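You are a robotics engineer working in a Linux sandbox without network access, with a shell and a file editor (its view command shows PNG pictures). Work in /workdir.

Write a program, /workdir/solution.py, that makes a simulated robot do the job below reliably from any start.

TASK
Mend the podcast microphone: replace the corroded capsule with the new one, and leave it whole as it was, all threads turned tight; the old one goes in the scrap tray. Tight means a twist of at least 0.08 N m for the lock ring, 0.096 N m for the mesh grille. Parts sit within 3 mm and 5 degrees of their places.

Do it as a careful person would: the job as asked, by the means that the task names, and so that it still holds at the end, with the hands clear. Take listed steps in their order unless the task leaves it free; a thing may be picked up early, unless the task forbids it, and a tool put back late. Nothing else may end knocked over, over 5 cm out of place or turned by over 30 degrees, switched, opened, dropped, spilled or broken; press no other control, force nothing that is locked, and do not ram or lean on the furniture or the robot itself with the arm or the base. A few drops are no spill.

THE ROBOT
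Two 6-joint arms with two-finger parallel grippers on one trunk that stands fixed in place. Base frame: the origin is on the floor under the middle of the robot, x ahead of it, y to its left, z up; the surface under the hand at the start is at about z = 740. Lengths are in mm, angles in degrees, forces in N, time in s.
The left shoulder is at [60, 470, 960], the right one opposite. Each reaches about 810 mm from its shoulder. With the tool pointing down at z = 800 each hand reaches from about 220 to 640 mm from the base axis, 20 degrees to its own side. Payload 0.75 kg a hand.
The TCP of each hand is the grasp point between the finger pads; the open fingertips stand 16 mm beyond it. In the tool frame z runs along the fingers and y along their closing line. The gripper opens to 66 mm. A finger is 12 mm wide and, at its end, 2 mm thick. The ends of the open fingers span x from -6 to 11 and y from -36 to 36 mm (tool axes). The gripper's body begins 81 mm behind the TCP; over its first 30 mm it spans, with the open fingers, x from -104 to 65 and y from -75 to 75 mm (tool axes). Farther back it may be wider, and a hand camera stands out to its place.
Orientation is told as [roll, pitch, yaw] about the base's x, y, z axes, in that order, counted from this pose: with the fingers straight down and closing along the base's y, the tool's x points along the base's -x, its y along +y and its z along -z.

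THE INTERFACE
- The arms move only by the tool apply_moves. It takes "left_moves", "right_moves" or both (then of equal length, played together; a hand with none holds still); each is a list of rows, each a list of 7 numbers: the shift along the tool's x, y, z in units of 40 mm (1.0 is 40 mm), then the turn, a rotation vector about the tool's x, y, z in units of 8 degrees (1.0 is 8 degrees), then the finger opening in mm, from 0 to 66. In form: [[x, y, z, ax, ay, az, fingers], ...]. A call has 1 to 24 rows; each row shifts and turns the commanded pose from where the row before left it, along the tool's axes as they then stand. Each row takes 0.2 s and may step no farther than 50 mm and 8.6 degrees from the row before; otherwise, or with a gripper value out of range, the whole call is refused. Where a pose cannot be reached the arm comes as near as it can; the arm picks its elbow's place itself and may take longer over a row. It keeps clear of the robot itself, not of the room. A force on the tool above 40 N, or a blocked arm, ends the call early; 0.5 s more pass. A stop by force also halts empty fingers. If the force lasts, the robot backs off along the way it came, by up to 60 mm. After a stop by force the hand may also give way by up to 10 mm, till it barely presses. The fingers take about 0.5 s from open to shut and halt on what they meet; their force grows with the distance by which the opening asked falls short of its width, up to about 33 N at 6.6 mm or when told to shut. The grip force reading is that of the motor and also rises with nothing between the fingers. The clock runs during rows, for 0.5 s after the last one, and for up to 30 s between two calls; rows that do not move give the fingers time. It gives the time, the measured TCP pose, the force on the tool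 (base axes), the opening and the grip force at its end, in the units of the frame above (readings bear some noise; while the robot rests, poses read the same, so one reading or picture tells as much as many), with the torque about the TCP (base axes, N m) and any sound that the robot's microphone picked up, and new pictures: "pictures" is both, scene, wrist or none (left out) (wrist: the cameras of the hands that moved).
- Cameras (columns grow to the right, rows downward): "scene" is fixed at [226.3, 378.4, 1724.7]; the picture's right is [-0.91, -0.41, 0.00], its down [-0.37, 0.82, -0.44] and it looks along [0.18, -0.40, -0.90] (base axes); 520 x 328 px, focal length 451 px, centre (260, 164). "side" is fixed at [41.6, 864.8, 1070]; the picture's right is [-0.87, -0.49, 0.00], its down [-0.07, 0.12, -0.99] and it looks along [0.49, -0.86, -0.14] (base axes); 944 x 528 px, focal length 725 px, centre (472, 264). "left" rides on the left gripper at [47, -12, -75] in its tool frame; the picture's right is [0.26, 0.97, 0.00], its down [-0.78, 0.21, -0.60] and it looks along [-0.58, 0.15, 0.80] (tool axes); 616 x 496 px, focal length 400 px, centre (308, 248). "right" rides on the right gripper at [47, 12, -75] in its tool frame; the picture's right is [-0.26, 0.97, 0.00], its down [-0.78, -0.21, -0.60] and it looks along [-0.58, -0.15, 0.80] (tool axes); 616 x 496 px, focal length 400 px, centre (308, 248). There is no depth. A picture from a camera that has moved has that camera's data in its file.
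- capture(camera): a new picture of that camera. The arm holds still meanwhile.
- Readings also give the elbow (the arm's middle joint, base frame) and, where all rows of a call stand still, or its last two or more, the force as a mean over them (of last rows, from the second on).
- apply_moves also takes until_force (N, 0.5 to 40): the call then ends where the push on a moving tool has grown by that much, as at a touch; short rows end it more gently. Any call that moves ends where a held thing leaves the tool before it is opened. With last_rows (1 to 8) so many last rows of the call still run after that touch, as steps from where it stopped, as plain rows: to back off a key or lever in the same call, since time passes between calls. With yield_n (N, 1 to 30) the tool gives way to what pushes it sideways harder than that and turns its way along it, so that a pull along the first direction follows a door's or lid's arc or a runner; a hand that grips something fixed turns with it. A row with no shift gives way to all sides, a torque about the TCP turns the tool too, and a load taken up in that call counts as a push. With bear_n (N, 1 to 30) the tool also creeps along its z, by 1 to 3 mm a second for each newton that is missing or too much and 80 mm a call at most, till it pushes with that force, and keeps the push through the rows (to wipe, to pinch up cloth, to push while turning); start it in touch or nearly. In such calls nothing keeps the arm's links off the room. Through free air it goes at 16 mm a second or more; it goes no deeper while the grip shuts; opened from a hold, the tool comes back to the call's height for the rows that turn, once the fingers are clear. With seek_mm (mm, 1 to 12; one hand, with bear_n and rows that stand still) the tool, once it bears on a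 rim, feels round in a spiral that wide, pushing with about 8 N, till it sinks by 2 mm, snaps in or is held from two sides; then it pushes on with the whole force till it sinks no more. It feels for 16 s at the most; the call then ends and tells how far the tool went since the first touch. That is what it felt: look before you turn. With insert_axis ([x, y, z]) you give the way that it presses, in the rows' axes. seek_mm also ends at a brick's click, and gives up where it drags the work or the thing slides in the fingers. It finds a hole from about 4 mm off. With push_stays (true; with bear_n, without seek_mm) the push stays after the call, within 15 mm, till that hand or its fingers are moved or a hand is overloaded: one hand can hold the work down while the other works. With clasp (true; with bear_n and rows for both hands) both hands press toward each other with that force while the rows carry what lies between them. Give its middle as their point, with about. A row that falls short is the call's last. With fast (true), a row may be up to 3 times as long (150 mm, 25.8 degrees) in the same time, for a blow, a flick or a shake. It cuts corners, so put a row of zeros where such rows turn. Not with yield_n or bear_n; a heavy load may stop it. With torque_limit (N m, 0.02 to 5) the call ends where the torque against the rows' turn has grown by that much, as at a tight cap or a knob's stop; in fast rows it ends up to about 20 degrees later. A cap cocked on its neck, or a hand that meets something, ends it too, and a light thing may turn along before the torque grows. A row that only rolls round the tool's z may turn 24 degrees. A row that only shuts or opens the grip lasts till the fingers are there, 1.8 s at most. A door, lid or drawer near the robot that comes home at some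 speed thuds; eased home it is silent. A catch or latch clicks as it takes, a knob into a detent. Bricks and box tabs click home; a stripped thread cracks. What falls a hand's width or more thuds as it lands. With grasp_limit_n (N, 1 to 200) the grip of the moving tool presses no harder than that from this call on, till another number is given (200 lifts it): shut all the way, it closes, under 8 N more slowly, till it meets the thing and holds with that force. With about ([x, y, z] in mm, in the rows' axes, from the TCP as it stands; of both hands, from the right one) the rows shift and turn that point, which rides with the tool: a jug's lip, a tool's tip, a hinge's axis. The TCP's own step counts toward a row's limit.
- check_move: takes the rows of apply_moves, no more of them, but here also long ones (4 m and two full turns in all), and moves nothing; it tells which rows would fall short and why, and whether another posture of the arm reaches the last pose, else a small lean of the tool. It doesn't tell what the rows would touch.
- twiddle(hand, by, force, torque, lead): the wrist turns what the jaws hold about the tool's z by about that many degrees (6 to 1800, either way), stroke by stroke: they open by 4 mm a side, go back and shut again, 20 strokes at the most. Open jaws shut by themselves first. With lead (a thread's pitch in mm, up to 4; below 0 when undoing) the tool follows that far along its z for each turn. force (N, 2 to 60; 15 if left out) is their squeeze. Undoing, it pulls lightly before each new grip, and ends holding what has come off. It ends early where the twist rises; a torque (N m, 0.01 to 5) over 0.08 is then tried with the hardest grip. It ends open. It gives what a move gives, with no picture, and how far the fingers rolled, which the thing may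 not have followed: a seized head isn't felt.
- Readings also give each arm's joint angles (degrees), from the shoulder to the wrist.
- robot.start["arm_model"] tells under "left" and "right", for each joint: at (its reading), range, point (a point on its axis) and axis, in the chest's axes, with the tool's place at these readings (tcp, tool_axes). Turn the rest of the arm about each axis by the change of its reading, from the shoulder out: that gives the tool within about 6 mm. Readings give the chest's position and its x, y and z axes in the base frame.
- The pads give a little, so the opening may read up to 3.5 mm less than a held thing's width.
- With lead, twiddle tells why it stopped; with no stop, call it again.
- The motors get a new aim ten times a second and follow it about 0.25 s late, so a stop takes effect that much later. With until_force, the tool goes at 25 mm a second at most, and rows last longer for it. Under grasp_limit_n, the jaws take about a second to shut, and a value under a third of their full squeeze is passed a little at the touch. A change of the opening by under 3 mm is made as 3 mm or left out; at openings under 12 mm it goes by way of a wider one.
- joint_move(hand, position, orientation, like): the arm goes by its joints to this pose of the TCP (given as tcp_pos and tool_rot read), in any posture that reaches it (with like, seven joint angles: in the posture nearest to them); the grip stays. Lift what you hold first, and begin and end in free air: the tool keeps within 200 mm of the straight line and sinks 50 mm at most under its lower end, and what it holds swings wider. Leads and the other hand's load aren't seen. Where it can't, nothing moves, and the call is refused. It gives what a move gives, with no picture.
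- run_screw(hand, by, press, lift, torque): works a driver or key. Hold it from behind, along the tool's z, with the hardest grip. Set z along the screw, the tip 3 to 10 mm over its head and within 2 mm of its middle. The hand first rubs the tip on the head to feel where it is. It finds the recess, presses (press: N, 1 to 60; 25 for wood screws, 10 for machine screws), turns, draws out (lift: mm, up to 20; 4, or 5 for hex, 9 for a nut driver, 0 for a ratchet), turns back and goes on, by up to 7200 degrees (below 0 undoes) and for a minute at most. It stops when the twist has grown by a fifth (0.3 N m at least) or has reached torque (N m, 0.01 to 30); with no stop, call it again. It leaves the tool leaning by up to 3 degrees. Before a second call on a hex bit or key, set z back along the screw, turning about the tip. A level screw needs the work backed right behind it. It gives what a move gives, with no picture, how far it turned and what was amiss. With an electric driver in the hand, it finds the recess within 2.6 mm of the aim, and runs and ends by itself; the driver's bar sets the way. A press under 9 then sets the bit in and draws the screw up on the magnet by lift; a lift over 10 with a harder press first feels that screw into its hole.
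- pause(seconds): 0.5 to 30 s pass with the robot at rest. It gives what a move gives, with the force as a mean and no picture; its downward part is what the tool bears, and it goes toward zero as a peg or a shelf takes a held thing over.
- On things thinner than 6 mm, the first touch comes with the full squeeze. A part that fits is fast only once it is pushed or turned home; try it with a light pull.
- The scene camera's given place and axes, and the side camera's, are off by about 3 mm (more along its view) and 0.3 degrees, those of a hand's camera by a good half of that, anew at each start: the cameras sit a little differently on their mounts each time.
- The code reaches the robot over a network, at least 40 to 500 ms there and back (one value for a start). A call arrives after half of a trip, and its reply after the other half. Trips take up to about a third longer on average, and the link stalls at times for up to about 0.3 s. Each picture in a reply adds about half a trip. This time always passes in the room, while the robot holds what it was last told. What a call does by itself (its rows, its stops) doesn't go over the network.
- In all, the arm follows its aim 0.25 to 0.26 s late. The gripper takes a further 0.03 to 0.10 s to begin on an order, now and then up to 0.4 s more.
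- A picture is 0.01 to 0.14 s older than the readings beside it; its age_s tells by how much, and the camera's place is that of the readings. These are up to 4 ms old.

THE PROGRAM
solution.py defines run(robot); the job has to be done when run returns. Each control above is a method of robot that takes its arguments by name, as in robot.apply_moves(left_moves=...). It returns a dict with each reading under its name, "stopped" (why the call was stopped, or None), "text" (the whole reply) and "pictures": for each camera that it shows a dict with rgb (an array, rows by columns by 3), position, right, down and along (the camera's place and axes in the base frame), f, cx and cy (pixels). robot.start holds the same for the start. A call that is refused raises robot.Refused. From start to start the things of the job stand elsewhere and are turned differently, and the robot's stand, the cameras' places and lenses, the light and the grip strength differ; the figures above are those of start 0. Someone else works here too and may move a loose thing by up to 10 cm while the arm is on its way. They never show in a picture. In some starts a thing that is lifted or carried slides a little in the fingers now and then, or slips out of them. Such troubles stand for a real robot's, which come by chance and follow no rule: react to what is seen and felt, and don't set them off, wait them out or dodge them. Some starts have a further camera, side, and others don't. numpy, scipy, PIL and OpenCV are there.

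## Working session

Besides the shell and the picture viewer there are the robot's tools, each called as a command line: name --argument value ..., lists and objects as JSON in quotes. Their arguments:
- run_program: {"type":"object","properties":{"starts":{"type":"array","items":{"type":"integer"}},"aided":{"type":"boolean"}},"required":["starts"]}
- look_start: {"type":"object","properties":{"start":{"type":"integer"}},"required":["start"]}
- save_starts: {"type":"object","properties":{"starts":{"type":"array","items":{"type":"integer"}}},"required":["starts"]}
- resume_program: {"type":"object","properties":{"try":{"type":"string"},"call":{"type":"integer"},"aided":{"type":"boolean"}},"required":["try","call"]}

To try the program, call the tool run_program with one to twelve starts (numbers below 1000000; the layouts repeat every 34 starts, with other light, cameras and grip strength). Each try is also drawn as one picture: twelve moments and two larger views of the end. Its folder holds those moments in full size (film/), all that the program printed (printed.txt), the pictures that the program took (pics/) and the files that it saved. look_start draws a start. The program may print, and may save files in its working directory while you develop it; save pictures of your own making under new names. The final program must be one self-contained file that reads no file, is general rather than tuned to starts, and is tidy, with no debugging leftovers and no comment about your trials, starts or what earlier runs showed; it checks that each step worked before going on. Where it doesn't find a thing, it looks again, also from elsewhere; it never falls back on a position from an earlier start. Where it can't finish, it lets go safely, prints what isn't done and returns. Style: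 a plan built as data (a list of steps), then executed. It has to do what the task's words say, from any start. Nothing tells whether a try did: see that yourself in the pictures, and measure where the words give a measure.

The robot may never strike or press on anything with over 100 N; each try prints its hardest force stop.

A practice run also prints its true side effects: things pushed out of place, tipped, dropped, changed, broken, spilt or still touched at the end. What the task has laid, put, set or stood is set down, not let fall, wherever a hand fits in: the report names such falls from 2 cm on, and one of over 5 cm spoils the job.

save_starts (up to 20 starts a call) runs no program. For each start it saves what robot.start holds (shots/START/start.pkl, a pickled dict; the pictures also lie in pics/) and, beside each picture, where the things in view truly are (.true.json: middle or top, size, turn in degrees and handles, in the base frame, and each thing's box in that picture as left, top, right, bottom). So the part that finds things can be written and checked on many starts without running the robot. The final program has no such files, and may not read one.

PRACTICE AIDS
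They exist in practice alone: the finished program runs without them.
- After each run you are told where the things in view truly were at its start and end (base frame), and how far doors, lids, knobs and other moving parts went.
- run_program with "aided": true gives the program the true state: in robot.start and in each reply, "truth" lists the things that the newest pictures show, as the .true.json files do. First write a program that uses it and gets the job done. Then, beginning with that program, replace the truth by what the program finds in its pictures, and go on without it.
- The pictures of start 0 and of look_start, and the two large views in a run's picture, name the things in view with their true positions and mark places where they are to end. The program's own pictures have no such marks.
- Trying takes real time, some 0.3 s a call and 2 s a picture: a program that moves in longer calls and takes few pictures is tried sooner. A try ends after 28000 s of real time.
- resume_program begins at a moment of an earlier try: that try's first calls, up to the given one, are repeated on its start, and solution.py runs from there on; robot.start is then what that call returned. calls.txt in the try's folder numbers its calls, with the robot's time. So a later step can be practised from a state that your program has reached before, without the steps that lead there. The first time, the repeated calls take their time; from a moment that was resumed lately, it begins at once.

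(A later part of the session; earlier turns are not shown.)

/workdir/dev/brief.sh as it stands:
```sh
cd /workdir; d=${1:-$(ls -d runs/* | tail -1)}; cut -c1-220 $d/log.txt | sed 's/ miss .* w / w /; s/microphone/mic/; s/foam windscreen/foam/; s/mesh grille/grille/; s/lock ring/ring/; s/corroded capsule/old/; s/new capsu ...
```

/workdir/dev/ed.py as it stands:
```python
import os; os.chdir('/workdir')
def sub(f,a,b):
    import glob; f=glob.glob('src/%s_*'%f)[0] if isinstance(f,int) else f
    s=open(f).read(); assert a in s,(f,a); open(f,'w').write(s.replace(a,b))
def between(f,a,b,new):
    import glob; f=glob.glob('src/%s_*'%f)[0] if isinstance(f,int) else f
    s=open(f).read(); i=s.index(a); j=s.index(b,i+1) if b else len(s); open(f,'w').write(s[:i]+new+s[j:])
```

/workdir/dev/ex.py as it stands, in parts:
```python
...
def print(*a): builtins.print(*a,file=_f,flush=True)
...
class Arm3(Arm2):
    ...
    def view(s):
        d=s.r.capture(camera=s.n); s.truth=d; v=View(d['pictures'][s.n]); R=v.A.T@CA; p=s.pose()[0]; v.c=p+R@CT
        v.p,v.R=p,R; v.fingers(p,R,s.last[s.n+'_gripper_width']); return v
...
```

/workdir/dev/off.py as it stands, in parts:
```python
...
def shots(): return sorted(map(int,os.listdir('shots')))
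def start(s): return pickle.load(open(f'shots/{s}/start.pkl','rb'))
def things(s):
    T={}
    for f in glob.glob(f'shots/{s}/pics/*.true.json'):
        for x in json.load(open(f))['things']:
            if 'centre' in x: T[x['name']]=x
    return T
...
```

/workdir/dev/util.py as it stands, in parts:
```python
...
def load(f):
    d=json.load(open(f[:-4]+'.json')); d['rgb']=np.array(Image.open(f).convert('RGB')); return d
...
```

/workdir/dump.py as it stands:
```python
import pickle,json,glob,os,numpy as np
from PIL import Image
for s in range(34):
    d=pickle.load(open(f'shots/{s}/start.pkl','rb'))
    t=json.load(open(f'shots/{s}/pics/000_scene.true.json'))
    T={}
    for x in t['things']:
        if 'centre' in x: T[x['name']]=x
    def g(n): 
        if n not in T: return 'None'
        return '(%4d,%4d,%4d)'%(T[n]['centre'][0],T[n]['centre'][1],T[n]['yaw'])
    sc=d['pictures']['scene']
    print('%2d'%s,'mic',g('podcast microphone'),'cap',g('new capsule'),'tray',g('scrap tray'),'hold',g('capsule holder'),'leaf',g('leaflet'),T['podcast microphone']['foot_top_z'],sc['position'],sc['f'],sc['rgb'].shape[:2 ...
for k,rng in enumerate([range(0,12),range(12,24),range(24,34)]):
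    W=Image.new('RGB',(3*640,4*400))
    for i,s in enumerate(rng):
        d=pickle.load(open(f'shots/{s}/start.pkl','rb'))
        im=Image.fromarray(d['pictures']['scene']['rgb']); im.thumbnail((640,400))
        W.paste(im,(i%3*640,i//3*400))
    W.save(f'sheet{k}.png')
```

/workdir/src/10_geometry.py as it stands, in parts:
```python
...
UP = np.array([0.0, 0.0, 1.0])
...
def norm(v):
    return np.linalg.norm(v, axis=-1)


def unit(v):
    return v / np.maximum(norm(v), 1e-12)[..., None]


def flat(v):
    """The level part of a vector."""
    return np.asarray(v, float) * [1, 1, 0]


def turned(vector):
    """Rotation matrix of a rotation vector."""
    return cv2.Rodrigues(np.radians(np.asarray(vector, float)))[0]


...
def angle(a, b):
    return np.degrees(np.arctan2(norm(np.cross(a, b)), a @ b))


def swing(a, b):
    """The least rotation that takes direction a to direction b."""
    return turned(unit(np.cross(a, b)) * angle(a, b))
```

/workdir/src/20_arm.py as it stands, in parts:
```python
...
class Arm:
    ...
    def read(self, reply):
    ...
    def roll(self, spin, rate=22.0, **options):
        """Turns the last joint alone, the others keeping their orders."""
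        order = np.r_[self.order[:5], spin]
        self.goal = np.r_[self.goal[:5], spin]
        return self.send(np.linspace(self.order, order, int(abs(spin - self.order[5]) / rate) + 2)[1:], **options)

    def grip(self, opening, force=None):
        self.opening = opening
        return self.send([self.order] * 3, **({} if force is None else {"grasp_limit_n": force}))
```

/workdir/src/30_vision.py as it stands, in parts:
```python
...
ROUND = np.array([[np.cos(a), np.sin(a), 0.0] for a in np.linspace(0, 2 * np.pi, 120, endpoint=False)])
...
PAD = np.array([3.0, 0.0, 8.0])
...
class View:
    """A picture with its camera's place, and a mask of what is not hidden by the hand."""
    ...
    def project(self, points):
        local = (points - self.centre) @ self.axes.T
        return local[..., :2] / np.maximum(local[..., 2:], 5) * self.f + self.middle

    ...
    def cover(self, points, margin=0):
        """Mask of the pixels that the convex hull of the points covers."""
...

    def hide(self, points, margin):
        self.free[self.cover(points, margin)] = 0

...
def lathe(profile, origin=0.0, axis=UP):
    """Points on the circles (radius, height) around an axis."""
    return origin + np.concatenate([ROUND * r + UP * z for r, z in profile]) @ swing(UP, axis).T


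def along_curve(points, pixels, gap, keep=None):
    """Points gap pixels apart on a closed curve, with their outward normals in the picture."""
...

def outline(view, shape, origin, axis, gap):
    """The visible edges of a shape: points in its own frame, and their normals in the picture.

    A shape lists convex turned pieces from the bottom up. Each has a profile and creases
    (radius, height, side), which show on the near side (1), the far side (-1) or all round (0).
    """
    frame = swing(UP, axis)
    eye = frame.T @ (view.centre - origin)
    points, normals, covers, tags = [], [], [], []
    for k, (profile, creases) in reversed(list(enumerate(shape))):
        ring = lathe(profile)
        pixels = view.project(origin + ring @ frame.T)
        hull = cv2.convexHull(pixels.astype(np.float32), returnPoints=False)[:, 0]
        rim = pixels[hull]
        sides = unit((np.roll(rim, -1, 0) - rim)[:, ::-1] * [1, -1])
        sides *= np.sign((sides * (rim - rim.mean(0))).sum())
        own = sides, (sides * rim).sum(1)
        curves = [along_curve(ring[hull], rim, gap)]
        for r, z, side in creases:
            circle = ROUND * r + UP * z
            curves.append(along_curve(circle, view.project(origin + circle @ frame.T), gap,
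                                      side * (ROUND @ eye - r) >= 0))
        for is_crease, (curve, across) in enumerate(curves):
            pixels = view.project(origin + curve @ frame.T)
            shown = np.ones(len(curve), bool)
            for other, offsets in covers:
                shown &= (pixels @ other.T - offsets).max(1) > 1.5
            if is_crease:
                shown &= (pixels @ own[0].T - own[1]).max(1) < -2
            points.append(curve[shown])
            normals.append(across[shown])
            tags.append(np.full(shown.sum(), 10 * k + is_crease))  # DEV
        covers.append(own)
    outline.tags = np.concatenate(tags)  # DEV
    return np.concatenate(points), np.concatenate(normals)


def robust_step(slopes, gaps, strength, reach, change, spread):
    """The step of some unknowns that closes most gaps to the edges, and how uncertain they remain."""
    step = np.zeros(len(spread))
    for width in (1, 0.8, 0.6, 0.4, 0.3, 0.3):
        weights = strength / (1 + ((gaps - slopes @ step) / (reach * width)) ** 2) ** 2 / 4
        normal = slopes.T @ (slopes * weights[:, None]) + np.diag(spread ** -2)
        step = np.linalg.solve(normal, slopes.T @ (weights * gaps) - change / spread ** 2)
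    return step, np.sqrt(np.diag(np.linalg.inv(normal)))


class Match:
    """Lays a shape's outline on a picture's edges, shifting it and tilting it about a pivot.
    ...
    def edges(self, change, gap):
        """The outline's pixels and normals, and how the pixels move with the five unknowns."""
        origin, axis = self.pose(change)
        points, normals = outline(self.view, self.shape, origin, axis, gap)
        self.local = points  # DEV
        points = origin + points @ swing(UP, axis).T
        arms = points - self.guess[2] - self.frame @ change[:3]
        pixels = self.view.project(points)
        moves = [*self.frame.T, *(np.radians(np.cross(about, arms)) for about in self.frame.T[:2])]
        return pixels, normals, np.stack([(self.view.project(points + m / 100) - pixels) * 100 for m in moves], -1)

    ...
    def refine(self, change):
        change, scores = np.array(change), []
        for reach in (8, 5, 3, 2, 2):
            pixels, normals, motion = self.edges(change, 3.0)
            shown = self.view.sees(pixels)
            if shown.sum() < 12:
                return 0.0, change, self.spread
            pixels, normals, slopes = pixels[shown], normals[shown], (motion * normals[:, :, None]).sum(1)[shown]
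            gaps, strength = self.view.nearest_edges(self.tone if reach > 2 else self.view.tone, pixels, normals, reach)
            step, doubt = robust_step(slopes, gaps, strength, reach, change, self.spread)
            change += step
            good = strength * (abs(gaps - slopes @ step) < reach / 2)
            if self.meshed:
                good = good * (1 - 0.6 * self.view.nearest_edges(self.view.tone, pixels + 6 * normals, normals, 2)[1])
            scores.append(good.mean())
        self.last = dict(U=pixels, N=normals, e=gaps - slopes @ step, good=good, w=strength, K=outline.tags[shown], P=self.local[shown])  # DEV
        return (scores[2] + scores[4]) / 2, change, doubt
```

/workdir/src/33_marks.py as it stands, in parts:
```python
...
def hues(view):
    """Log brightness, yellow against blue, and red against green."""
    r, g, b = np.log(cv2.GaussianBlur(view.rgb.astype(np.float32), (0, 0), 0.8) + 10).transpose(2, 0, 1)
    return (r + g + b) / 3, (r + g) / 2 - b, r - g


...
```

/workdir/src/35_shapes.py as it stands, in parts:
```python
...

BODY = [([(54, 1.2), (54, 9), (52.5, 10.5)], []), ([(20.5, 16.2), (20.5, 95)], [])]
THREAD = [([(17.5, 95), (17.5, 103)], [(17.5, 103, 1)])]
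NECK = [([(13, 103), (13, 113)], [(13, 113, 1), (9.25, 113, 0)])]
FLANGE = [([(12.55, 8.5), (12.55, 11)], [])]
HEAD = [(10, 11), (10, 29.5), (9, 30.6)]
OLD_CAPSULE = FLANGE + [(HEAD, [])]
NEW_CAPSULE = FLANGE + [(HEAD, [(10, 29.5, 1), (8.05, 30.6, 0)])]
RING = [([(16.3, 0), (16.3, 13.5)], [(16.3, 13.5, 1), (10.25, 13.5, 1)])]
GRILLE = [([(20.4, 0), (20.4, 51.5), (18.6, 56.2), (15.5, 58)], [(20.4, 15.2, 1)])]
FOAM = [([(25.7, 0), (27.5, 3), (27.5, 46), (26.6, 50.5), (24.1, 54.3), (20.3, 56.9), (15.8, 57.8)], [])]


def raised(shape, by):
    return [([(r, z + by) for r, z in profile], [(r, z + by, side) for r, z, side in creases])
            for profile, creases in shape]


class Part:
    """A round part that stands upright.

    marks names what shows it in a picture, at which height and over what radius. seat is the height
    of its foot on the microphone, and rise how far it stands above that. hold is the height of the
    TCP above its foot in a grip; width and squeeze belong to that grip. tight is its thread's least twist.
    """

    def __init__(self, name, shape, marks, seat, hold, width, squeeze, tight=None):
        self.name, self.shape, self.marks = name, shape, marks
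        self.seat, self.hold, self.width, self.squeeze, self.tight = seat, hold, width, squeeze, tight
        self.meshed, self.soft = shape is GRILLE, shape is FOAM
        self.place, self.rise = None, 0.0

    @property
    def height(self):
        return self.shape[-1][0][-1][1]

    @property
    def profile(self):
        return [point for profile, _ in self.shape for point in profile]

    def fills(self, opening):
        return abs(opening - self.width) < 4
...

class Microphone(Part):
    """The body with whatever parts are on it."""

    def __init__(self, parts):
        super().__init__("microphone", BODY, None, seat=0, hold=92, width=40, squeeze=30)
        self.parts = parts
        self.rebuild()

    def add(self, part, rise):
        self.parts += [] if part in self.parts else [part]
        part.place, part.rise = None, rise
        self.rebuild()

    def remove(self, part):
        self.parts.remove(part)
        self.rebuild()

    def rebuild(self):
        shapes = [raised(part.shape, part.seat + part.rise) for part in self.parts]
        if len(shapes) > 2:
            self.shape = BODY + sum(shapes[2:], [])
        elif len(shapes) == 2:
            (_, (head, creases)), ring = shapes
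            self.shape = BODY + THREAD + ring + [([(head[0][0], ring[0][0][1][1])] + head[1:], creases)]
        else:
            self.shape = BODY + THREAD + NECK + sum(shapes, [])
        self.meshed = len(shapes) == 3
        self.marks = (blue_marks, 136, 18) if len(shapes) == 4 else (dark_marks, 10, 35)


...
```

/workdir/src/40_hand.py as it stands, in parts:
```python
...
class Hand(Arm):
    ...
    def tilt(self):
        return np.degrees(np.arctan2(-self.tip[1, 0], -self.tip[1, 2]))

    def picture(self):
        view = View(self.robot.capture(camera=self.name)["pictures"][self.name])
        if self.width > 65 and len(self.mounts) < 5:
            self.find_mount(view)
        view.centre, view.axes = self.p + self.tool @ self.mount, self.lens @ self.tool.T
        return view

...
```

```bash
cd /workdir && python3 dump.py 2>/dev/null | head -60; cat dev/off.py dev/crops.py dev/c3.py dev/p9.py dev/sheet.py
```

```text
 0 mic ( 479, 156, -60) cap ( 294, -88,-145) tray ( 502, -70, -90) hold ( 362, -40,  90) leaf None [740.0, 853.0] [ 226.3  378.4 1724.7] 450.6 (328, 520) 399.9 (496, 616) True [0.0, -0.1, 959.9]
 1 mic ( 441, 151, -79) cap ( 579, 116,  99) tray ( 523, -47,-142) hold ( 412, -40,  90) leaf None [740.0, 853.0] [ 261.6  251.3 1686.2] 400.9 (328, 520) 399.9 (496, 616) True [0.1, 0.0, 959.9]
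 2 mic ( 495, 108, -62) cap ( 313,  88,  75) tray ( 502, -70, -90) hold ( 362, -40,  90) leaf ( 730, 148, -99) [740.0, 853.0] [ 416.2   57.7 1784.1] 363.1 (328, 520) 399.9 (496, 616) True [0.1, -0.1, 960.1]
 3 mic ( 528, 119,-100) cap ( 292,-166,-122) tray ( 343,   6, 100) hold ( 362, -90,  90) leaf None [740.0, 853.0] [ -83.3  188.4 2037.7] 450.6 (328, 520) 399.9 (496, 616) True [-0.0, 0.1, 960.0]
 4 mic ( 436,  84, -51) cap ( 292,-167, 125) tray ( 446, -71,  79) hold ( 362, -90,  90) leaf None [740.0, 853.0] [ 150.9   75.9 1769. ] 394.9 (328, 520) 399.9 (496, 616) True [0.0, 0.2, 960.1]
 5 mic ( 524, 120,-134) cap ( 299,  -7, 160) tray ( 491, -82,-126) hold ( 362, -90,  90) leaf None [740.0, 853.0] [ 167.9 -161.3 1719.2] 370.8 (328, 520) 399.9 (496, 616) True [-0.2, 0.1, 960.0]
 6 mic ( 322,  33,-113) cap ( 450, -19, 128) tray ( 462,-134, 121) hold ( 362,-140,  90) leaf ( 651,  43, -87) [740.0, 853.0] [ 126.8  169.  1687. ] 447.6 (328, 520) 399.9 (496, 616) True [0.1, 0.2, 960.0]
 7 mic ( 369,  96,-101) cap ( 387, -48, -75) tray ( 402,-170, -90) hold ( 262,-140,  90) leaf ( 606, 105, -93) [740.0, 853.0] [  56.1  130.5 1685.2] 450.6 (328, 520) 399.9 (496, 616) True [-0.0, 0.1, 959.9]
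 8 mic ( 316,  -9, -71) cap ( 492,  29, -50) tray ( 481, -72,  72) hold ( 362,-140,  90) leaf ( 706,  88, -84) [740.0, 853.0] [ 240.8  -89.2 1724.9] 342.4 (328, 520) 399.9 (496, 616) True [0.1, 0.0, 960.0]
 9 mic ( 435, 195, -53) cap ( 453,  57,  41) tray ( 552, -20, -90) hold ( 412,  10,  90) leaf None [740.0, 853.0] [ 112.1  268.1 1679.1] 450.6 (328, 520) 399.9 (496, 616) True [-0.1, -0.0, 960.0]
10 mic ( 458,  79, -16) cap ( 295,-168,  24) tray ( 478,-144,  71) hold ( 362,-140,  90) leaf None [740.0, 853.0] [ 155.6   -4.8 1743.8] 399.7 (328, 520) 399.9 (496, 616) True [-0.1, -0.0, 960.0]
11 mic ( 414,  79,-106) cap ( 618,  89,-174) tray ( 552, -70, -90) hold ( 412, -40,  90) leaf None [740.0, 853.0] [ 270.7  101.  1758.7] 329.2 (328, 520) 399.9 (496, 616) True [0.1, -0.2, 960.1]
12 mic ( 401,  90,-122) cap ( 361,-161,  68) tray ( 457,-106, 177) hold ( 362, -90,  90) leaf ( 713, 111, -81) [740.0, 853.0] [ 160.5   33.2 1706.5] 429.7 (328, 520) 399.9 (496, 616) True [-0.1, 0.1, 960.2]
13 mic ( 432,  87,-143) cap ( 420, -92, -38) tray ( 502, -70, -90) hold ( 362, -40,  90) leaf None [740.0, 853.0] [  34.9  105.2 1986.6] 450.6 (328, 520) 399.9 (496, 616) True [0.0, 0.1, 959.9]
14 mic ( 453, 207, -91) cap ( 343, 126,   4) tray ( 552,  30, -90) hold ( 412,  60,  90) leaf None [740.0, 853.0] [ 209.8  237.  1738.5] 347.4 (328, 520) 399.9 (496, 616) True [0.1, -0.0, 960.0]
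15 mic ( 352,  32,-142) cap ( 394, -81,  22) tray ( 529, -51,  46) hold ( 362,-140,  90) leaf None [740.0, 853.0] [ 197.9  -28.7 1738.3] 351.1 (328, 520) 399.9 (496, 616) True [-0.0, -0.1, 959.9]
16 mic ( 477,  94,-130) cap ( 362,  72,  24) tray ( 502, -70, -90) hold ( 362, -40,  90) leaf None [740.0, 853.0] [  87.5 -157.4 2024.5] 450.6 (328, 520) 399.9 (496, 616) True [0.1, -0.0, 960.1]
17 mic ( 504,  89,-107) cap ( 346,  68,  27) tray ( 486, -65,   0) hold ( 362, -90,  90) leaf None [740.0, 853.0] [ 163.5   43.7 1707.9] 359.9 (328, 520) 399.9 (496, 616) True [-0.1, 0.1, 960.1]
18 mic ( 394,  92,-121) cap ( 280,-195,  55) tray ( 514, -85, -48) hold ( 362,-140,  90) leaf None [740.0, 853.0] [  -6.1 -228.7 2057.4] 450.6 (328, 520) 399.9 (496, 616) True [0.0, 0.0, 959.9]
19 mic ( 519, 141,-140) cap ( 397,  31,-179) tray ( 497, -62, -91) hold ( 412, -90,  90) leaf None [740.0, 853.0] [ 298.   109.4 1758.9] 332.2 (328, 520) 399.9 (496, 616) True [0.1, 0.0, 959.8]
20 mic ( 353,  63,-104) cap ( 321, -61, -46) tray ( 542,  43, -32) hold ( 412, -90,  90) leaf None [740.0, 853.0] [ 215.   253.  1721.3] 450.6 (328, 520) 399.9 (496, 616) True [-0.0, 0.1, 959.8]
21 mic ( 483, 104, -33) cap ( 382,-184, -69) tray ( 556, -63, 146) hold ( 412, -90,  90) leaf None [740.0, 853.0] [ 245.8  176.9 1746.9] 450.6 (328, 520) 399.9 (496, 616) True [0.1, -0.1, 960.0]
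22 mic ( 375,  72, -56) cap ( 497,  65, 149) tray ( 502,-120, -90) hold ( 362, -90,  90) leaf None [740.0, 853.0] [ 211.3  119.  1727.6] 362.2 (328, 520) 399.9 (496, 616) True [0.2, 0.1, 960.0]
23 mic ( 389,  91,-124) cap ( 405,-126, -72) tray ( 502, -70, -90) hold ( 362, -40,  90) leaf ( 731,  78, -90) [740.0, 853.0] [ 200.3  100.1 1710.9] 394.4 (328, 520) 399.9 (496, 616) True [0.1, 0.1, 960.0]
24 mic ( 287,  60, -63) cap ( 357,-155, 151) tray ( 441,  12, -83) hold ( 262, -90,  90) leaf ( 609,  95, -93) [740.0, 853.0] [-134.3  264.9 1994.6] 450.6 (328, 520) 399.9 (496, 616) True [0.0, 0.0, 960.0]
25 mic ( 381,  76, -66) cap ( 505, 109, -30) tray ( 552, -70, -90) hold ( 412, -40,  90) leaf None [740.0, 853.0] [ 203.6  -41.7 1729.8] 390.6 (328, 520) 399.9 (496, 616) True [0.0, 0.1, 960.0]
26 mic ( 487, 195,-113) cap ( 330,  45, -31) tray ( 507,  48,  10) hold ( 412,  60,  90) leaf None [740.0, 853.0] [ 218.1  194.  1723.6] 404.9 (328, 520) 399.9 (496, 616) True [0.1, 0.1, 960.2]
27 mic ( 424, 225, -50) cap ( 529, 178,  85) tray ( 551,  44,-131) hold ( 412,  10,  90) leaf None [740.0, 853.0] [ 174.5  246.8 1690.3] 400.3 (328, 520) 399.9 (496, 616) True [-0.1, -0.1, 960.0]
28 mic ( 401, 138, -97) cap ( 281,-146,-102) tray ( 406, -82, 103) hold ( 312, -90,  90) leaf ( 661, 123,-103) [740.0, 853.0] [ 300.8 -154.8 1752.6] 450.6 (328, 520) 399.9 (496, 616) True [-0.1, -0.0, 960.0]
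29 mic ( 562, 211, -92) cap ( 403, -47, 121) tray ( 525,  21, 167) hold ( 412,  10,  90) leaf None [740.0, 853.0] [ 260.1  256.3 1698.2] 450.6 (328, 520) 399.9 (496, 616) True [-0.0, 0.1, 960.1]
30 mic ( 481,  92, -62) cap ( 327, -14, -88) tray ( 430,-188,  24) hold ( 412, -90,  90) leaf None [740.0, 853.0] [  98.3   71.4 1764.6] 391.4 (328, 520) 399.9 (496, 616) True [-0.1, -0.2, 960.1]
31 mic ( 491, 137, -97) cap ( 348, -54,  65) tray ( 552,-120, -90) hold ( 412, -90,  90) leaf None [740.0, 853.0] [ 200.7  192.5 1773.5] 405.0 (328, 520) 399.9 (496, 616) True [-0.1, -0.1, 960.1]
32 mic ( 394, -17, -89) cap ( 265, -56,-136) tray ( 452,-170, -90) hold ( 312,-140,  90) leaf ( 658,  83, -79) [740.0, 853.0] [  -9.3  164.2 2032.7] 450.6 (328, 520) 399.9 (496, 616) True [0.0, 0.0, 960.1]
33 mic ( 475, 145, -73) cap ( 606, 139,  74) tray ( 552, -20, -90) hold ( 412,  10,  90) leaf None [740.0, 853.0] [ 255.2  165.6 1732.4] 412.5 (328, 520) 399.9 (496, 616) True [-0.1, 0.1, 959.9]
import sys,glob,json,pickle,os,time
from PIL import Image
sys.path.insert(0,'dev')
for f in sorted(glob.glob('src/*.py')): exec(compile(open(f).read(),f,'exec'))
exec(open('dev/dbg.py').read().replace("open('log.txt', 'w')","sys.stdout")); exec(open('dev/util.py').read())
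def shots(): return sorted(map(int,os.listdir('shots')))
def start(s): return pickle.load(open(f'shots/{s}/start.pkl','rb'))
def things(s):
    T={}
    for f in glob.glob(f'shots/{s}/pics/*.true.json'):
        for x in json.load(open(f))['things']:
            if 'centre' in x: T[x['name']]=x
    return T
CA=np.array([[.256,.9667,0],[-.7759,.2054,-.5965],[-.5766,.1528,.8026]])
import glob,re,subprocess,sys
fs=[]; sc=[]
for d in sorted(glob.glob('runs/'+sys.argv[1])):
    for l in open(d+'/log.txt'):
        if re.search(sys.argv[2],l) and l.startswith('  #'):
            n=int(re.search(r'#(\d+)',l).group(1)); fs.append('%s/m%03d.jpg'%(d,n)); sc.append(float(l.split('score')[1].split()[0]))
o=sorted(range(len(fs)),key=lambda i:sc[i])[:int(sys.argv[3])]
print(len(sc),[sc[i] for i in o]); w=sys.argv[4] if len(sys.argv)>4 else '300'
subprocess.run(['python3','dev/sheet.py',str(1500//int(w)),w,w]+[fs[i] for i in o])
import os,re; os.chdir('/workdir'); exec(open('dev/off.py').read())
D=pickle.load(open('/tmp/D.pkl','rb')); R={}
for s,f,kind,sc,o,a in D:
    v=View(load(f)); H=hues(v); P=[(12.5,8.5),(12.5,11),(10,30)]
    ins=v.cover(lathe(P,o,a),-2)
    if ins.sum()<20: continue
    if kind=='x' and sc>.66 and s in (7,8,13): kind='old'
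    if kind=='old' and sc<.6: kind='x'
    R.setdefault(kind,[]).append([H[1][ins].mean(),(H[2]-H[1]/2)[ins].mean(),H[2][ins].std(),np.percentile(H[2][ins],85)])
np.set_printoptions(precision=2)
for k in R: print(k,len(R[k]),np.min(R[k],0),np.median(R[k],0),np.max(R[k],0))
def run(robot):
    B=Job(robot); L=B.left; B.park(B.right); ims=[]
    v=View(robot.capture(camera='side')['pictures']['side']); P=np.array([260,480,1000.])
    y=unit(P+UP*70-v.centre)
    for k,z in enumerate((-UP,)):
      for w in (0,90):
        z=unit(z-y*(z@y)); R=np.array([np.cross(y,z),y,z]).T@turned([0,0,w])
        q=L.chain.solve(np.array([0,0,100,0,70,0.]),P,R); q[5]=(q[5]+180)%360-180; L.jump(q); L.grip(20)
        v=View(robot.capture(camera='side')['pictures']['side'])
        g=np.stack(np.meshgrid(np.arange(-130,130,.4),np.arange(-260,40,.4)),-1)
        pts=L.p+g[...,:1]*L.axes[:,0 if w==0 else 1]+g[...,1:]*L.axes[:,2]
        im=cv2.remap(v.rgb,v.project(pts).astype(np.float32),None,cv2.INTER_LINEAR); im=(np.sqrt(im/255.)*255).astype(np.uint8)
        for a in range(-120,130,20): cv2.line(im,(int((a+130)/.4),0),(int((a+130)/.4),750),(0,255,0) if a else (255,0,0),1)
        for a in range(-260,40,20): cv2.line(im,(0,int((a+260)/.4)),(650,int((a+260)/.4)),(0,255,0) if a%100 else (255,0,0),1)
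        ims.append(im)
    Image.fromarray(np.concatenate(ims,1)).save('g.png')
import sys
from PIL import Image, ImageDraw
def sheet(files,out,cols=3,w=616,h=496):
    rows=(len(files)+cols-1)//cols
    W=Image.new('RGB',(cols*w,rows*h))
    for i,f in enumerate(files):
        im=Image.open(f).convert('RGB') if isinstance(f,str) else Image.fromarray(f)
        k=min(w/im.width,h/im.height); im=im.resize((int(im.width*k),int(im.height*k)),Image.LANCZOS)
        if isinstance(f,str): ImageDraw.Draw(im).text((3,im.height-12),f[-32:],fill=(255,255,0))
        W.paste(im,(i%cols*w,i//cols*h))
    W.save(out)
if __name__=='__main__':
    c,w,h=map(int,sys.argv[1:4]); sheet(sys.argv[4:],'/workdir/t.png',c,w,h)
```

```bash
cd /workdir && ls runs/033_start11 | head -20; ls runs/033_start11/pics | wc -l; ls runs/033_start11/film; cat dev/util.py; for s in 1 10 11; do d=$(ls -d runs/*_start$s | tail -1); echo $d; sh dev/brief.sh $d | grep -B6 -A3 SLIPPED | head -30; done
```

```text
calls.txt
film
film.png
log.txt
m001.jpg
m002.jpg
m003.jpg
m004.jpg
m005.jpg
m006.jpg
m007.jpg
m008.jpg
m009.jpg
m010.jpg
m011.jpg
m012.jpg
m013.jpg
m014.jpg
m015.jpg
m016.jpg
164
00_0s.png
01_24s.png
02_51s.png
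03_74s.png
04_97s.png
05_127s.png
06_171s.png
07_214s.png
08_269s.png
09_338s.png
10_424s.png
11_514s.png
import json,glob,os,sys
from PIL import Image
def load(f):
    d=json.load(open(f[:-4]+'.json')); d['rgb']=np.array(Image.open(f).convert('RGB')); return d
from sheet import sheet
runs/031_start1
runs/033_start10
way old left 0
  #38 see mic [445.7 92.5 740.3] d [-0.4 0.1 -0.5 -0.0 -0.1] score 0.93 dbt 0.08
  #39 see mic [445.4 93.0 740.2] d [-0.2 0.5 -0.1 0.1 0.1] score 0.92 dbt 0.08
grip old t384 at [445.6 91.7 845.9] w 18.9  
lift stays 0.99 comes 0.43 t387 at [445.0 91.9 854.0] w 18.9  T micro 444 90 796 y-15 t0 | old 443 90 870 y-15 t1
STOPPED t389 at [445.0 90.6 864.8] w 0.0 stopped in row 5 (left hand): the held thing left the tool; the commanded pose is now the measured one 
SLIPPED t390 at [445.0 90.7 865.0] w 0.0  T micro 444 90 796 y-15 t0 | old 444 90 859 y-15 t0
FELL T micro 444 90 796 y-15 t0 | new 295 -168 755 y24 t0 | corr 444 90 859 y-15 t0 | ring 496 221 747 y-167 t0 | grille 339 186 769 y167 t0 | foam 315 25 769 y-31 t0
  #40 see old [760.2 -219.6 742.9] d [1.1 0.7 0.4 -0.1 -0.3] score 0.43 dbt 0.48
  #41 see old [736.4 -261.3 745.6] d [-0.5 -1.5 0.7 -0.5 -0.2] score 0.27 dbt 0.49
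runs/033_start11
way old left 0
  #32 see mic [415.6 79.5 740.2] d [-0.2 0.2 -0.3 0.1 0.0] score 0.88 dbt 0.09
  #33 see mic [415.8 79.3 740.3] d [0.2 -0.2 0.1 -0.1 -0.1] score 0.87 dbt 0.09
grip old t362 at [415.4 79.4 845.5] w 18.8  
lift stays 0.99 comes 0.38 t365 at [416.3 78.4 856.0] w 18.8  T micro 414 79 796 y-106 t0 | old 415 78 871 y-106 t0
STOPPED t371 at [302.5 2.0 798.9] w 0.0 stopped in row 8 (left hand): the held thing left the tool; the commanded pose is now the measured one heard: thud 
SLIPPED t372 at [302.3 2.8 799.0] w 0.0  T micro 414 79 796 y-106 t0 | old 372 -20 752 y-97 t98
FELL T micro 414 79 796 y-106 t0 | new 618 89 755 y-174 t0 | corr 372 -20 752 y-97 t98 | ring 415 285 747 y103 t0 | grille 359 214 769 y81 t0 | foam 465 218 769 y-91 t0
  #34 see old [368.4 -14.1 743.2] d [3.9 -1.1 1.3 -0.3 -0.6] score 0.61 dbt 0.55
  #35 see old [512.6 -86.9 744.5] d [2.4 -0.1 1.1 -0.2 -0.6] score 0.44 dbt 0.54
```

View /workdir/start0/pics/000_side.png

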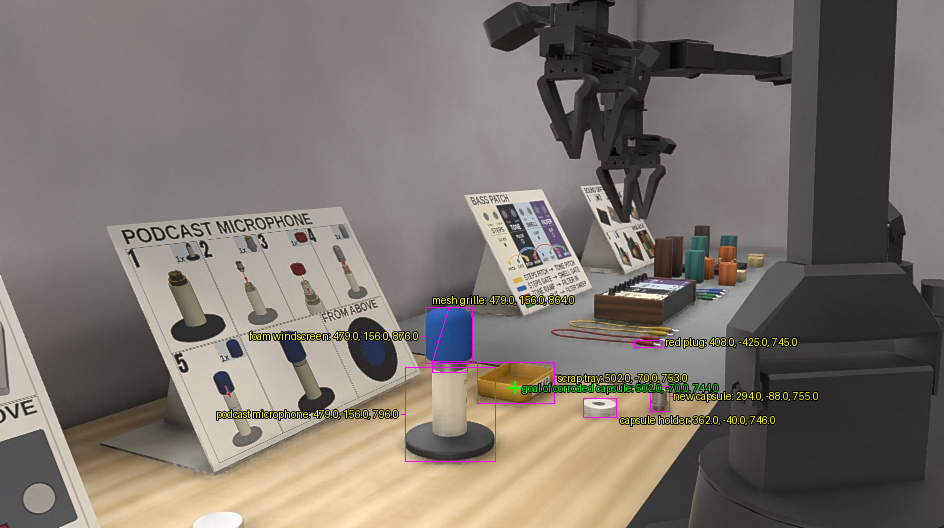

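```bash
cd /workdir && grep -c CAUGHT runs/03[23]_*/log.txt | tr '\n' ' '; echo; sh dev/brief.sh runs/033_start3 | sed -n '/put the new capsule in/,/tighten the lock/p' | cut -c1-150 | head -90; cut -c1-600 runs/034_start6/log.txt | grep -i -m3 'reach'; ls /tmp/D.pkl; cat dev/c1.py
```

```text
runs/032_start2/log.txt:0 runs/032_start4/log.txt:0 runs/032_start9/log.txt:0 runs/033_start10/log.txt:0 runs/033_start11/log.txt:0 runs/033_start12/log.txt:0 runs/033_start13/log.txt:0 runs/033_start14/log.txt:0 runs/033_start2/log.txt:0 runs/033_start3/log.txt:1 runs/033_start4/log.txt:0 runs/033_start5/log.txt:0 runs/033_start6/log.txt:0 runs/033_start7/log.txt:2 runs/033_start8/log.txt:1 
right hand out of reach, approached as far as the arm can: row 5 (row 5: the arm would meet the robot's body; short by 7.0 mm and 1.0 degrees)
/tmp/D.pkl
import os,re; os.chdir('/workdir'); exec(open('dev/off.py').read())
# dataset of candidate matches for capsules: true and false
def views(d):
    txt=open(d+'/log.txt').read()
    for f in sorted(glob.glob(d+'/pics/*_left.png')): yield f,View(load(f))
D=[]
olds={6:(228,-27),7:(308,-37),11:(372,-20)}
new=Part("new",NEW_CAPSULE,(speckle_marks,27,6),0,0,0,0)
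for s in (2,3,4,5,6,7,8,10,11,12,13,14):
    d='runs/033_start%d'%s; T=things(s); c=np.r_[T['new capsule']['centre'][:2],740.]
    for k,(f,v) in enumerate(views(d)):
        if v.centre[2]<1010 and min(norm(flat(v.centre-c)), norm(v.centre[:2]-olds.get(s,(0,0))))>110: continue
        if k>22 and s not in olds and k%3 and v.centre[2]>1010: continue
        for p,r in spots(v,new)[:7]:
            if not(200<p[0]<660): continue
            kind='new' if norm(p-c)<38 else 'old' if s in olds and norm(p[:2]-olds[s])<30 else 'x'
            m=Match(v,OLD_CAPSULE if kind=='old' else NEW_CAPSULE,p,UP,v.centre,(4,4,3,1,1))
            if m.score>.42: D.append((s,f,kind,m.score,m.origin,m.axis))
pickle.dump(D,open('/tmp/D.pkl','wb')); print(len(D))
```

```bash
cd /workdir && ls runs/033_start11/pics | grep png | sed -n '55,82p' | tr '\n' ' '; python3 dev/sheet.py 4 360 360 runs/033_start11/m034.jpg runs/033_start11/m037.jpg runs/033_start11/m038.jpg runs/033_start11/m039.jpg;  sh dev/brief.sh runs/033_start11 | grep -A14 FELL | cut -c1-150
```

```text
237_left.png 238_left.png 241_left.png 243_left.png 245_left.png 253_left.png 254_left.png 259_left.png 264_scene.png 266_left.png 268_left.png 273_right.png 275_right.png 278_right.png 283_left.png 286_left.png 288_left.png 296_left.png 299_left.png 306_left.png 307_left.png 313_right.png 315_right.png 320_right.png 323_right.png 336_right.png 337_right.png 340_right.png FELL T micro 414 79 796 y-106 t0 | new 618 89 755 y-174 t0 | corr 372 -20 752 y-97 t98 | ring 415 285 747 y103 t0 | grille 359 214 769 y81 t0 | foam 4
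  #34 see old [368.4 -14.1 743.2] d [3.9 -1.1 1.3 -0.3 -0.6] score 0.61 dbt 0.55
  #35 see old [512.6 -86.9 744.5] d [2.4 -0.1 1.1 -0.2 -0.6] score 0.44 dbt 0.54
  #36 see old [484.8 -151.3 740.1] d [0.5 0.5 0.0 0.1 -0.1] score 0.15 dbt 0.61
  tray [558.0 -74.0 740.0] [0.0 0.0 90.0] 0.95
way old right 15
  #37 see mic [416.9 71.6 736.1] d [6.2 -9.1 -1.8 0.6 2.0] score 0.91 dbt 0.27
align right [1.0 -0.6 -4.0] [49.3 12.4 -78.0] 2
  #38 see old [366.8 -22.9 739.9] d [-1.9 -8.5 -3.4 -0.1 -0.1] score 0.31 dbt 0.66
  #39 see old [365.8 -21.5 740.5] d [-0.2 1.6 0.3 0.2 0.0] score 0.52 dbt 0.56
  #40 see old [621.3 94.4 735.9] d [-1.1 -0.6 -0.9 -0.2 0.4] score 0.80 dbt 0.53
  #41 see old [599.6 81.3 750.8] d [3.1 2.5 2.7 0.7 -1.1] score 0.79 dbt 0.54
way old left 30
  #42 see old [617.5 86.2 740.1] d [-3.5 -8.1 4.1 -0.1 -0.0] score 0.89 dbt 0.61
way old left 30
```

View /workdir/t.png

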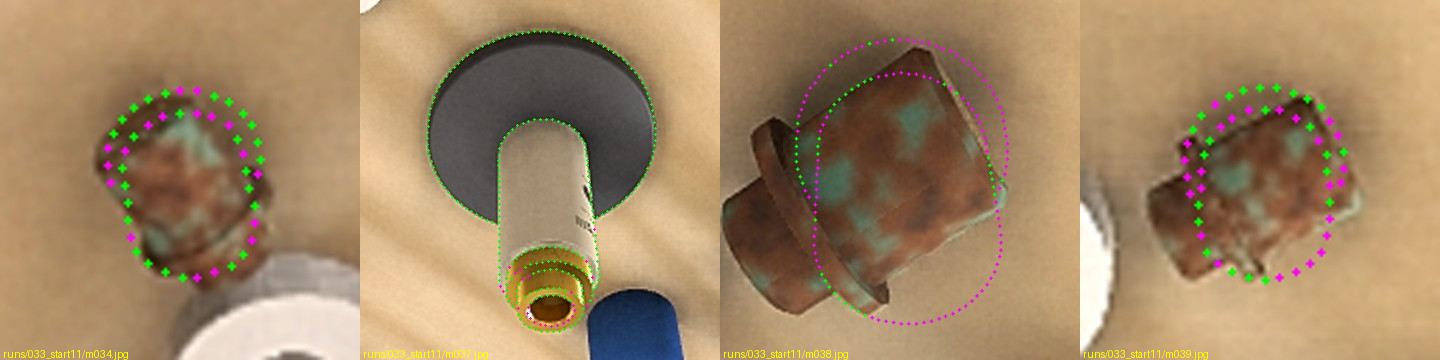

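```bash
cd /workdir && cp -r src src_v1 && sh dev/brief.sh runs/033_start7 | sed -n '/put the new in/,/tighten the ring/p' | cut -c1-170 | head -120; cat dev/c2.py
```

```text
== put the new in t399
way new left 10
  #42 see new [388.0 -45.8 740.6] d [0.0 2.1 0.1 0.0 -0.1] score 0.86 dbt 0.42
  #43 see new [387.9 -46.3 740.9] d [-0.1 -0.5 0.3 0.1 -0.0] score 0.92 dbt 0.39
grip new t475 at [386.1 -45.2 738.7] w 19.0  
  #44 hold new [4.2 0.2 28.7] [-10.3 -0.2] d [-0.7 0.1 -0.1 -0.2 0.4] score 0.76
  #45 hold new [4.3 0.2 28.6] [-10.2 -0.2] d [0.1 0.0 -0.1 -0.1 -0.1] score 0.75
  #46 see mic [369.9 96.8 740.7] d [0.3 -0.4 -0.3 0.2 -0.1] score 0.93 dbt 0.11
  down 112 [0.9 -0.9 111.6]
  down 108 [0.9 -0.9 111.3]
CAUGHT t494 at [370.8 95.9 852.0] w 19.0  T new 370 95 867 y-67 t0 | micro 369 96 796 y-101 t0
  #47 hold new [4.6 0.2 28.4] [-11.0 -0.3] d [0.0 -0.0 -0.1 -0.0 0.8] score 0.73
  #48 see mic [369.9 96.9 740.5] d [-0.1 0.1 -0.1 0.2 -0.1] score 0.92 dbt 0.12
  down 111 [0.1 0.2 110.2]
  down 107 [0.2 -0.2 105.7]
  down 103 [0.9 -0.7 104.1]
  down 99 [1.0 -0.8 103.9]
put on t512 at [369.8 95.3 844.9] w 35.9  T new 369 96 859 y-72 t0 | micro 369 96 796 y-101 t0
  #49 see mic [369.8 96.7 740.7] d [-0.1 -0.2 0.1 0.3 -0.1] score 0.92 dbt 0.10
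  #50 see new [369.7 96.8 844.8] d [-0.1 0.1 0.1 0.0 -0.2] score 0.89 dbt 0.39
rise 0.13
== put the ring on t512
way ring left 0
  #51 see ring [247.9 14.2 741.0] d [0.0 -0.1 0.2 0.0 0.3] score 0.94 dbt 0.53
  #52 see ring [248.0 14.2 740.8] d [0.1 -0.0 -0.2 0.2 0.4] score 0.95 dbt 0.43
grip ring t528 at [249.2 13.7 741.0] w 32.0  
  #53 hold ring [3.2 0.1 18.0] [-1.0 -0.0] d [-0.9 0.1 -0.2 -0.0 0.5] score 0.82
  #54 hold ring [3.3 0.1 17.9] [-1.2 -0.1] d [0.0 -0.0 -0.1 -0.0 0.2] score 0.80
  #55 see mic [369.4 96.5 740.5] d [-0.4 -0.1 -0.1 -0.1 0.0] score 0.91 dbt 0.10
  down 133 [1.5 0.6 131.3]
  down 129 [1.3 0.6 127.3]
  down 125 [1.7 0.1 123.9]
  down 121 [1.4 -0.7 122.6]
  down 117 [1.0 -0.8 116.4]
  down 113 [1.1 -1.3 112.9]
  down 109 [1.1 -1.3 109.5]
  down 105 [1.1 -1.5 108.6]
put on t558 at [370.7 95.4 850.0] w 48.6  T ring 369 96 855 y87 t0 | micro 369 96 796 y-101 t0
  #56 see mic [369.3 96.5 741.4] d [-0.1 -0.0 0.8 -0.0 0.1] score 0.81 dbt 0.07
  #57 see ring [369.3 96.6 849.3] d [-0.0 0.1 -0.1 0.0 0.1] score 0.79 dbt 0.49
rise 2.92
== tighten the ring t558
import os,re; os.chdir('/workdir'); exec(open('dev/off.py').read())
D=pickle.load(open('/tmp/D.pkl','rb')); ims=[]
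D.sort(key=lambda x:(x[2],x[0])); cnt={}
for s,f,kind,sc,o,a in D:
    key=(s,kind,tuple((o[:2]//40).astype(int)) if kind=='x' else 0); cnt[key]=cnt.get(key,0)+1
    if cnt[key]>(1 if kind=='x' else 3): continue
    v=View(load(f)); H=hues(v); P=[(12.5,8.5),(12.5,11),(10,30)]
    ins=v.cover(lathe(P,o,a),-1); top=v.cover(lathe([(6.5,30.6)],o,a)); out=v.cover(lathe([(26,0),(22,35)],o,a))&~v.cover(lathe(P,o,a),3)
    if top.sum()<5: continue
    u=v.project(o+a*18); h=v.f*24/norm(o-v.centre)
    im=np.array(Image.fromarray(v.rgb).crop((int(u[0]-h),int(u[1]-h),int(u[0]+h),int(u[1]+h))).resize((110,110)))
    t=['%d%s %d'%(s,kind,100*sc),'L%d R%d'%(100*(np.median(H[0][ins])-np.median(H[0][out])),100*((H[2]-.5*H[1])[ins].mean()-(H[2]-.5*H[1])[out].mean())),'G%d Y%d'%(100*(H[1][top].mean()-H[1][ins&~top].mean()),100*(H[1][ins&~top].mean()-np.median(H[1][out])))]
    im=np.r_[im,np.zeros((40,110,3),np.uint8)]
    for i,x in enumerate(t): cv2.putText(im,x,(2,121+13*i),0,.42,(255,255,0),1)
    ims.append(im)
ims+=[0*ims[0]]*(-len(ims)%13)
Image.fromarray(np.concatenate([np.concatenate(ims[i:i+13],1) for i in range(0,len(ims),13)])).save('t.png')
```

```bash
cd /workdir && cat > /tmp/e.py <<'EOF'
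exec(open('/workdir/dev/ed.py').read())
between(30,'def outline(','def robust_step','''def outline(view, shape, origin, axis, gap):
    """The visible edges of a shape: points in its own frame, and their normals in the picture.

    A shape lists convex turned pieces from the bottom up. Each has a profile and creases
    (radius, height, face), which lie on its side (0), its top (1) or its bottom (-1).
    """
    frame = swing(UP, axis)
    eye = frame.T @ (view.centre - origin)
    points, normals, covers = [], [], []
    for profile, creases in sorted(shape, key=lambda piece: max(piece[0][0][1] - eye[2], eye[2] - piece[0][-1][1])):
        ring = lathe(profile)
        pixels = view.project(origin + ring @ frame.T)
        hull = cv2.convexHull(pixels.astype(np.float32), returnPoints=False)[:, 0]
        rim = pixels[hull]
        sides = unit((np.roll(rim, -1, 0) - rim)[:, ::-1] * [1, -1])
        sides *= np.sign((sides * (rim - rim.mean(0))).sum())
        own = sides, (sides * rim).sum(1)
        curves = [along_curve(ring[hull], rim, gap)]
        for r, z, face in creases:
            circle = ROUND * r + UP * z
            facing = np.full(len(ROUND), face * (eye[2] - z) > 0) if face else ROUND @ eye >= r
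            curves.append(along_curve(circle, view.project(origin + circle @ frame.T), gap, facing))
        for is_crease, (curve, across) in enumerate(curves):
            pixels = view.project(origin + curve @ frame.T)
            shown = np.ones(len(curve), bool)
            for other, offsets in covers:
                shown &= (pixels @ other.T - offsets).max(1) > 1.5
            if is_crease:
                shown &= (pixels @ own[0].T - own[1]).max(1) < -2
            points.append(curve[shown])
            normals.append(across[shown])
        covers.append(own)
    return np.concatenate(points), np.concatenate(normals)


''')
sub(30,', K=outline.tags[shown], P=self.local[shown])',')')
sub(30,"        self.local = points  # DEV\n","")
sub(10,'''    return turned(unit(np.cross(a, b)) * angle(a, b))''','''    return turned(unit(np.cross(a, b) + [1e-9, 0, 0]) * angle(a, b))''')
between(35,'BODY =','class Microphone','''BODY = [([(54, 1.2), (54, 9), (52.5, 10.5)], []), ([(20.5, 16.2), (20.5, 95)], [])]
THREAD = [([(17.5, 95), (17.5, 103)], [(17.5, 103, 0)])]
NECK = [([(13, 103), (13, 113)], [(13, 113, 0), (9.25, 113, 1)])]
STEM = [([(7.8, 0), (7.8, 8.5)], []), ([(12.55, 8.5), (12.55, 11)], [])]
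HEAD = [(10, 11), (10, 29.5), (9, 30.6)]
OLD_CAPSULE = STEM + [(HEAD, [])]
NEW_CAPSULE = STEM + [(HEAD, [(10, 29.5, 0), (8.05, 30.6, 1)])]
RING = [([(16.3, 0), (16.3, 13.5)], [(16.3, 13.5, 0), (10.25, 13.5, 0)])]
GRILLE = [([(20.4, 0), (20.4, 51.5), (18.6, 56.2), (15.5, 58)], [(20.4, 15.2, 0)])]
FOAM = [([(25.7, 0), (27.5, 3), (27.5, 46), (26.6, 50.5), (24.1, 54.3), (20.3, 56.9), (15.8, 57.8)], [])]


def raised(shape, by):
    return [([(r, z + by) for r, z in profile], [(r, z + by, face) for r, z, face in creases])
            for profile, creases in shape]


class Part:
    """A round part. Its place is the point of the ground under its middle.

    marks names what shows it in a picture, at which height and over what radius. seat is the height
    of its foot on the microphone, and rise how far it stands above that. waist is how far from its foot
    the pads grip it; width and squeeze belong to that grip. tight is its thread's least twist.
    """
    droop = 0.0

    def __init__(self, name, shape, marks, seat, waist, width, squeeze, tight=None):
        self.name, self.shape, self.marks = name, shape, marks
        self.seat, self.waist, self.width, self.squeeze, self.tight = seat, waist, width, squeeze, tight
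        self.meshed, self.soft = shape is GRILLE, shape is FOAM
        self.place, self.axis, self.rise, self.fallen = None, UP, 0.0, False

    @property
    def height(self):
        return self.shape[-1][0][-1][1]

    @property
    def profile(self):
        return [(0, 0)] + [point for profile, _ in self.shape for point in profile]

    @property
    def upright(self):
        return self.axis[2] > 0.5

    @property
    def least_score(self):
        return 0.4 if self.meshed else 0.5

    def attitudes(self):
        """The axes with which it may be found."""
        return [self.resting(axis) for axis in (UP, -UP, *ROUND[::10])] if self.fallen else [self.axis]

    def resting(self, axis):
        """The nearest axis with which it can rest."""
        return UP * np.sign(axis[2]) if abs(axis[2]) > 0.7 else unit(unit(flat(axis)) - UP * self.droop)

    def foot(self, axis):
        """From its place to its foot, when it rests with that axis."""
        return -flat(axis) * self.height / 2 - UP * lathe(self.profile, axis=axis)[:, 2].min()

    def seen_as(self, match):
        self.axis = self.resting(match.axis)
        self.place = match.origin + (match.axis - self.axis) * self.height - self.foot(self.axis)

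    def coloured_like(self, view, match):
        return self.marks[0](view)[view.inside(self.profile, match)].mean() > 0.25

    def fills(self, opening):
        return abs(opening - self.width) < 4 if self.upright else opening > self.width - 6

    def opening(self, closing_line):
        """An opening with which the fingers pass it."""
        points = lathe(self.profile, -self.axis * self.waist, self.axis)
        return min(66.0, 2 * abs(points @ closing_line).max() + 15)

    def tip(self, tilt=0.0, inset=PAD[0]):
        """The ground under its waist and the vertical, in the axes of a tool that grips it with that tilt."""
        up = turned([0, tilt, 0]) @ -UP
        height = max((self.foot(self.axis) + self.axis * self.waist)[2], 10)
        return np.array([[inset, 0, PAD[2]] - up * height, up])

    def distance(self, points):
        """How far the points stay from it."""
        points = points - self.place - self.foot(self.axis)
        along, across = points @ self.axis, norm(np.cross(points, self.axis))
        return np.min([np.maximum(across - max(profile)[0], np.maximum(along - profile[-1][1], -along - 5))
                       for profile, _ in self.shape], 0)


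class Capsule(Part):
    droop = 0.14

    def __init__(self, name, shape):
        super().__init__(name, shape, (speckle_marks, 25, 6.5), seat=104, waist=23, width=19, squeeze=15)

    def coloured_like(self, view, match):
        """The corroded capsule is blotched brown and green; the new one is grey with a golden top."""
        _, yellow, red = hues(view)
        body, top = view.inside(HEAD, match), view.inside([(6.5, self.height)], match)
        top_shows = unit(view.centre - match.origin) @ match.axis > 0.5 and (body & ~top).any()
        gold = top_shows and yellow[top].mean() - yellow[body & ~top].mean() > 0.1
        if abs((red - yellow / 2)[body].mean()) > 0.12:
            return False
        return red[body].std() > 0.06 and not gold if self.shape is OLD_CAPSULE else gold or not top_shows


''')
sub(35,'seat=0, hold=92','seat=0, waist=84')
sub(35,'shapes = [raised(part.shape, part.seat','shapes = [raised(part.shape[-2:], part.seat')
sub(30,'''    def hide(self''','''    def inside(self, profile, match):
        return self.cover(lathe(profile, match.origin, match.axis))

    def hide(self''')
EOF
python3 /tmp/e.py
cat > dev/c4.py <<'EOF'
import os,re; os.chdir('/workdir'); exec(open('dev/off.py').read())
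# true new-capsule matches in start pictures
D=[]; new=Capsule('n',NEW_CAPSULE)
for s in shots():
    T=things(s)
    if 'new capsule' not in T: continue
    c=np.r_[T['new capsule']['centre'][:2],740.]; S=start(s)
    for n in ('left','right'):
        v=View(S['pictures'][n]); u=v.project(c+UP*15)
        if not(30<u[0]<586 and 30<u[1]<466): continue
        m=Match(v,NEW_CAPSULE,c,UP,v.centre,(14,14,3,1,1)); m2=Match(v,NEW_CAPSULE[1:],c,UP,v.centre,(14,14,3,1,1))
        f=glob.glob('shots/%d/pics/*%s.png'%(s,n))[0]
        if m.score>.5: D.append((s,f,'new',m.score,m.origin,m.axis)); print('%.2f/%.2f'%(m.score,m2.score),end=' ')
pickle.dump(D,open('/tmp/D2.pkl','wb')); print(len(D))
EOF
time python3 dev/c4.py
```

```text
0.74/0.74 0.82/0.82 0.60/0.60 0.71/0.71 0.67/0.67 0.72/0.72 0.71/0.75 0.69/0.69 0.61/0.61 0.72/0.72 0.75/0.75 0.65/0.65 0.57/0.57 0.69/0.69 0.67/0.67 0.70/0.70 0.84/0.84 0.62/0.62 0.65/0.65 0.64/0.64 0.57/0.57 0.61/0.61 0.60/0.60 0.79/0.79 0.72/0.72 0.78/0.78 0.71/0.71 0.60/0.60 0.70/0.70 0.74/0.74 0.73/0.73 0.58/0.58 32
real	0m7.898s
user	0m14.828s
sys	0m0.602s
```

```bash
cd /workdir && cat > dev/c5.py <<'EOF'
import os,re,types; os.chdir('/workdir'); exec(open('dev/off.py').read())
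D=pickle.load(open('/tmp/D.pkl','rb'))+pickle.load(open('/tmp/D2.pkl','rb')); new=Capsule('n',NEW_CAPSULE); old=Capsule('o',OLD_CAPSULE)
cnt={}; ims=[]
for s,f,kind,sc,o,a in D:
    v=View(load(f)); m=types.SimpleNamespace(origin=o,axis=a)
    if kind=='x' and sc>.66 and s in (7,8,13): kind='old'
    if v.inside([(6.5,30.6)],m).sum()<5 or sc<.48: continue
    r=(kind,bool(new.coloured_like(v,m)),bool(old.coloured_like(v,m))); cnt[r]=cnt.get(r,0)+1
    if r[1]!=(kind=='new') or r[2]!=(kind=='old'):
        _,y,rd=hues(v); b=v.inside(HEAD,m); t=v.inside([(6.5,30.6)],m)
        u=v.project(o+a*18); h=v.f*24/norm(o-v.centre)
        im=np.array(Image.fromarray(v.rgb).crop((int(u[0]-h),int(u[1]-h),int(u[0]+h),int(u[1]+h))).resize((110,110)))
        T=['%d%s %d %d%d'%(s,kind,100*sc,r[1],r[2]),'N%d S%d'%(100*(rd-y/2)[b].mean(),100*rd[b].std()),'G%d'%(100*(y[t].mean()-y[b&~t].mean()))]
        im=np.r_[im,np.zeros((40,110,3),np.uint8)]
        for i,x in enumerate(T): cv2.putText(im,x,(2,121+13*i),0,.42,(255,255,0),1)
        ims.append(im)
print(cnt)
ims+=[0*ims[0]]*(-len(ims)%13)
Image.fromarray(np.concatenate([np.concatenate(ims[i:i+13],1) for i in range(0,len(ims),13)])).save('t.png')
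EOF
python3 dev/c5.py
```

```text
{('x', False, False): 39, ('x', False, True): 12, ('new', True, False): 94, ('x', True, True): 9, ('x', True, False): 26, ('old', False, False): 5, ('old', False, True): 12, ('new', False, False): 4}
```

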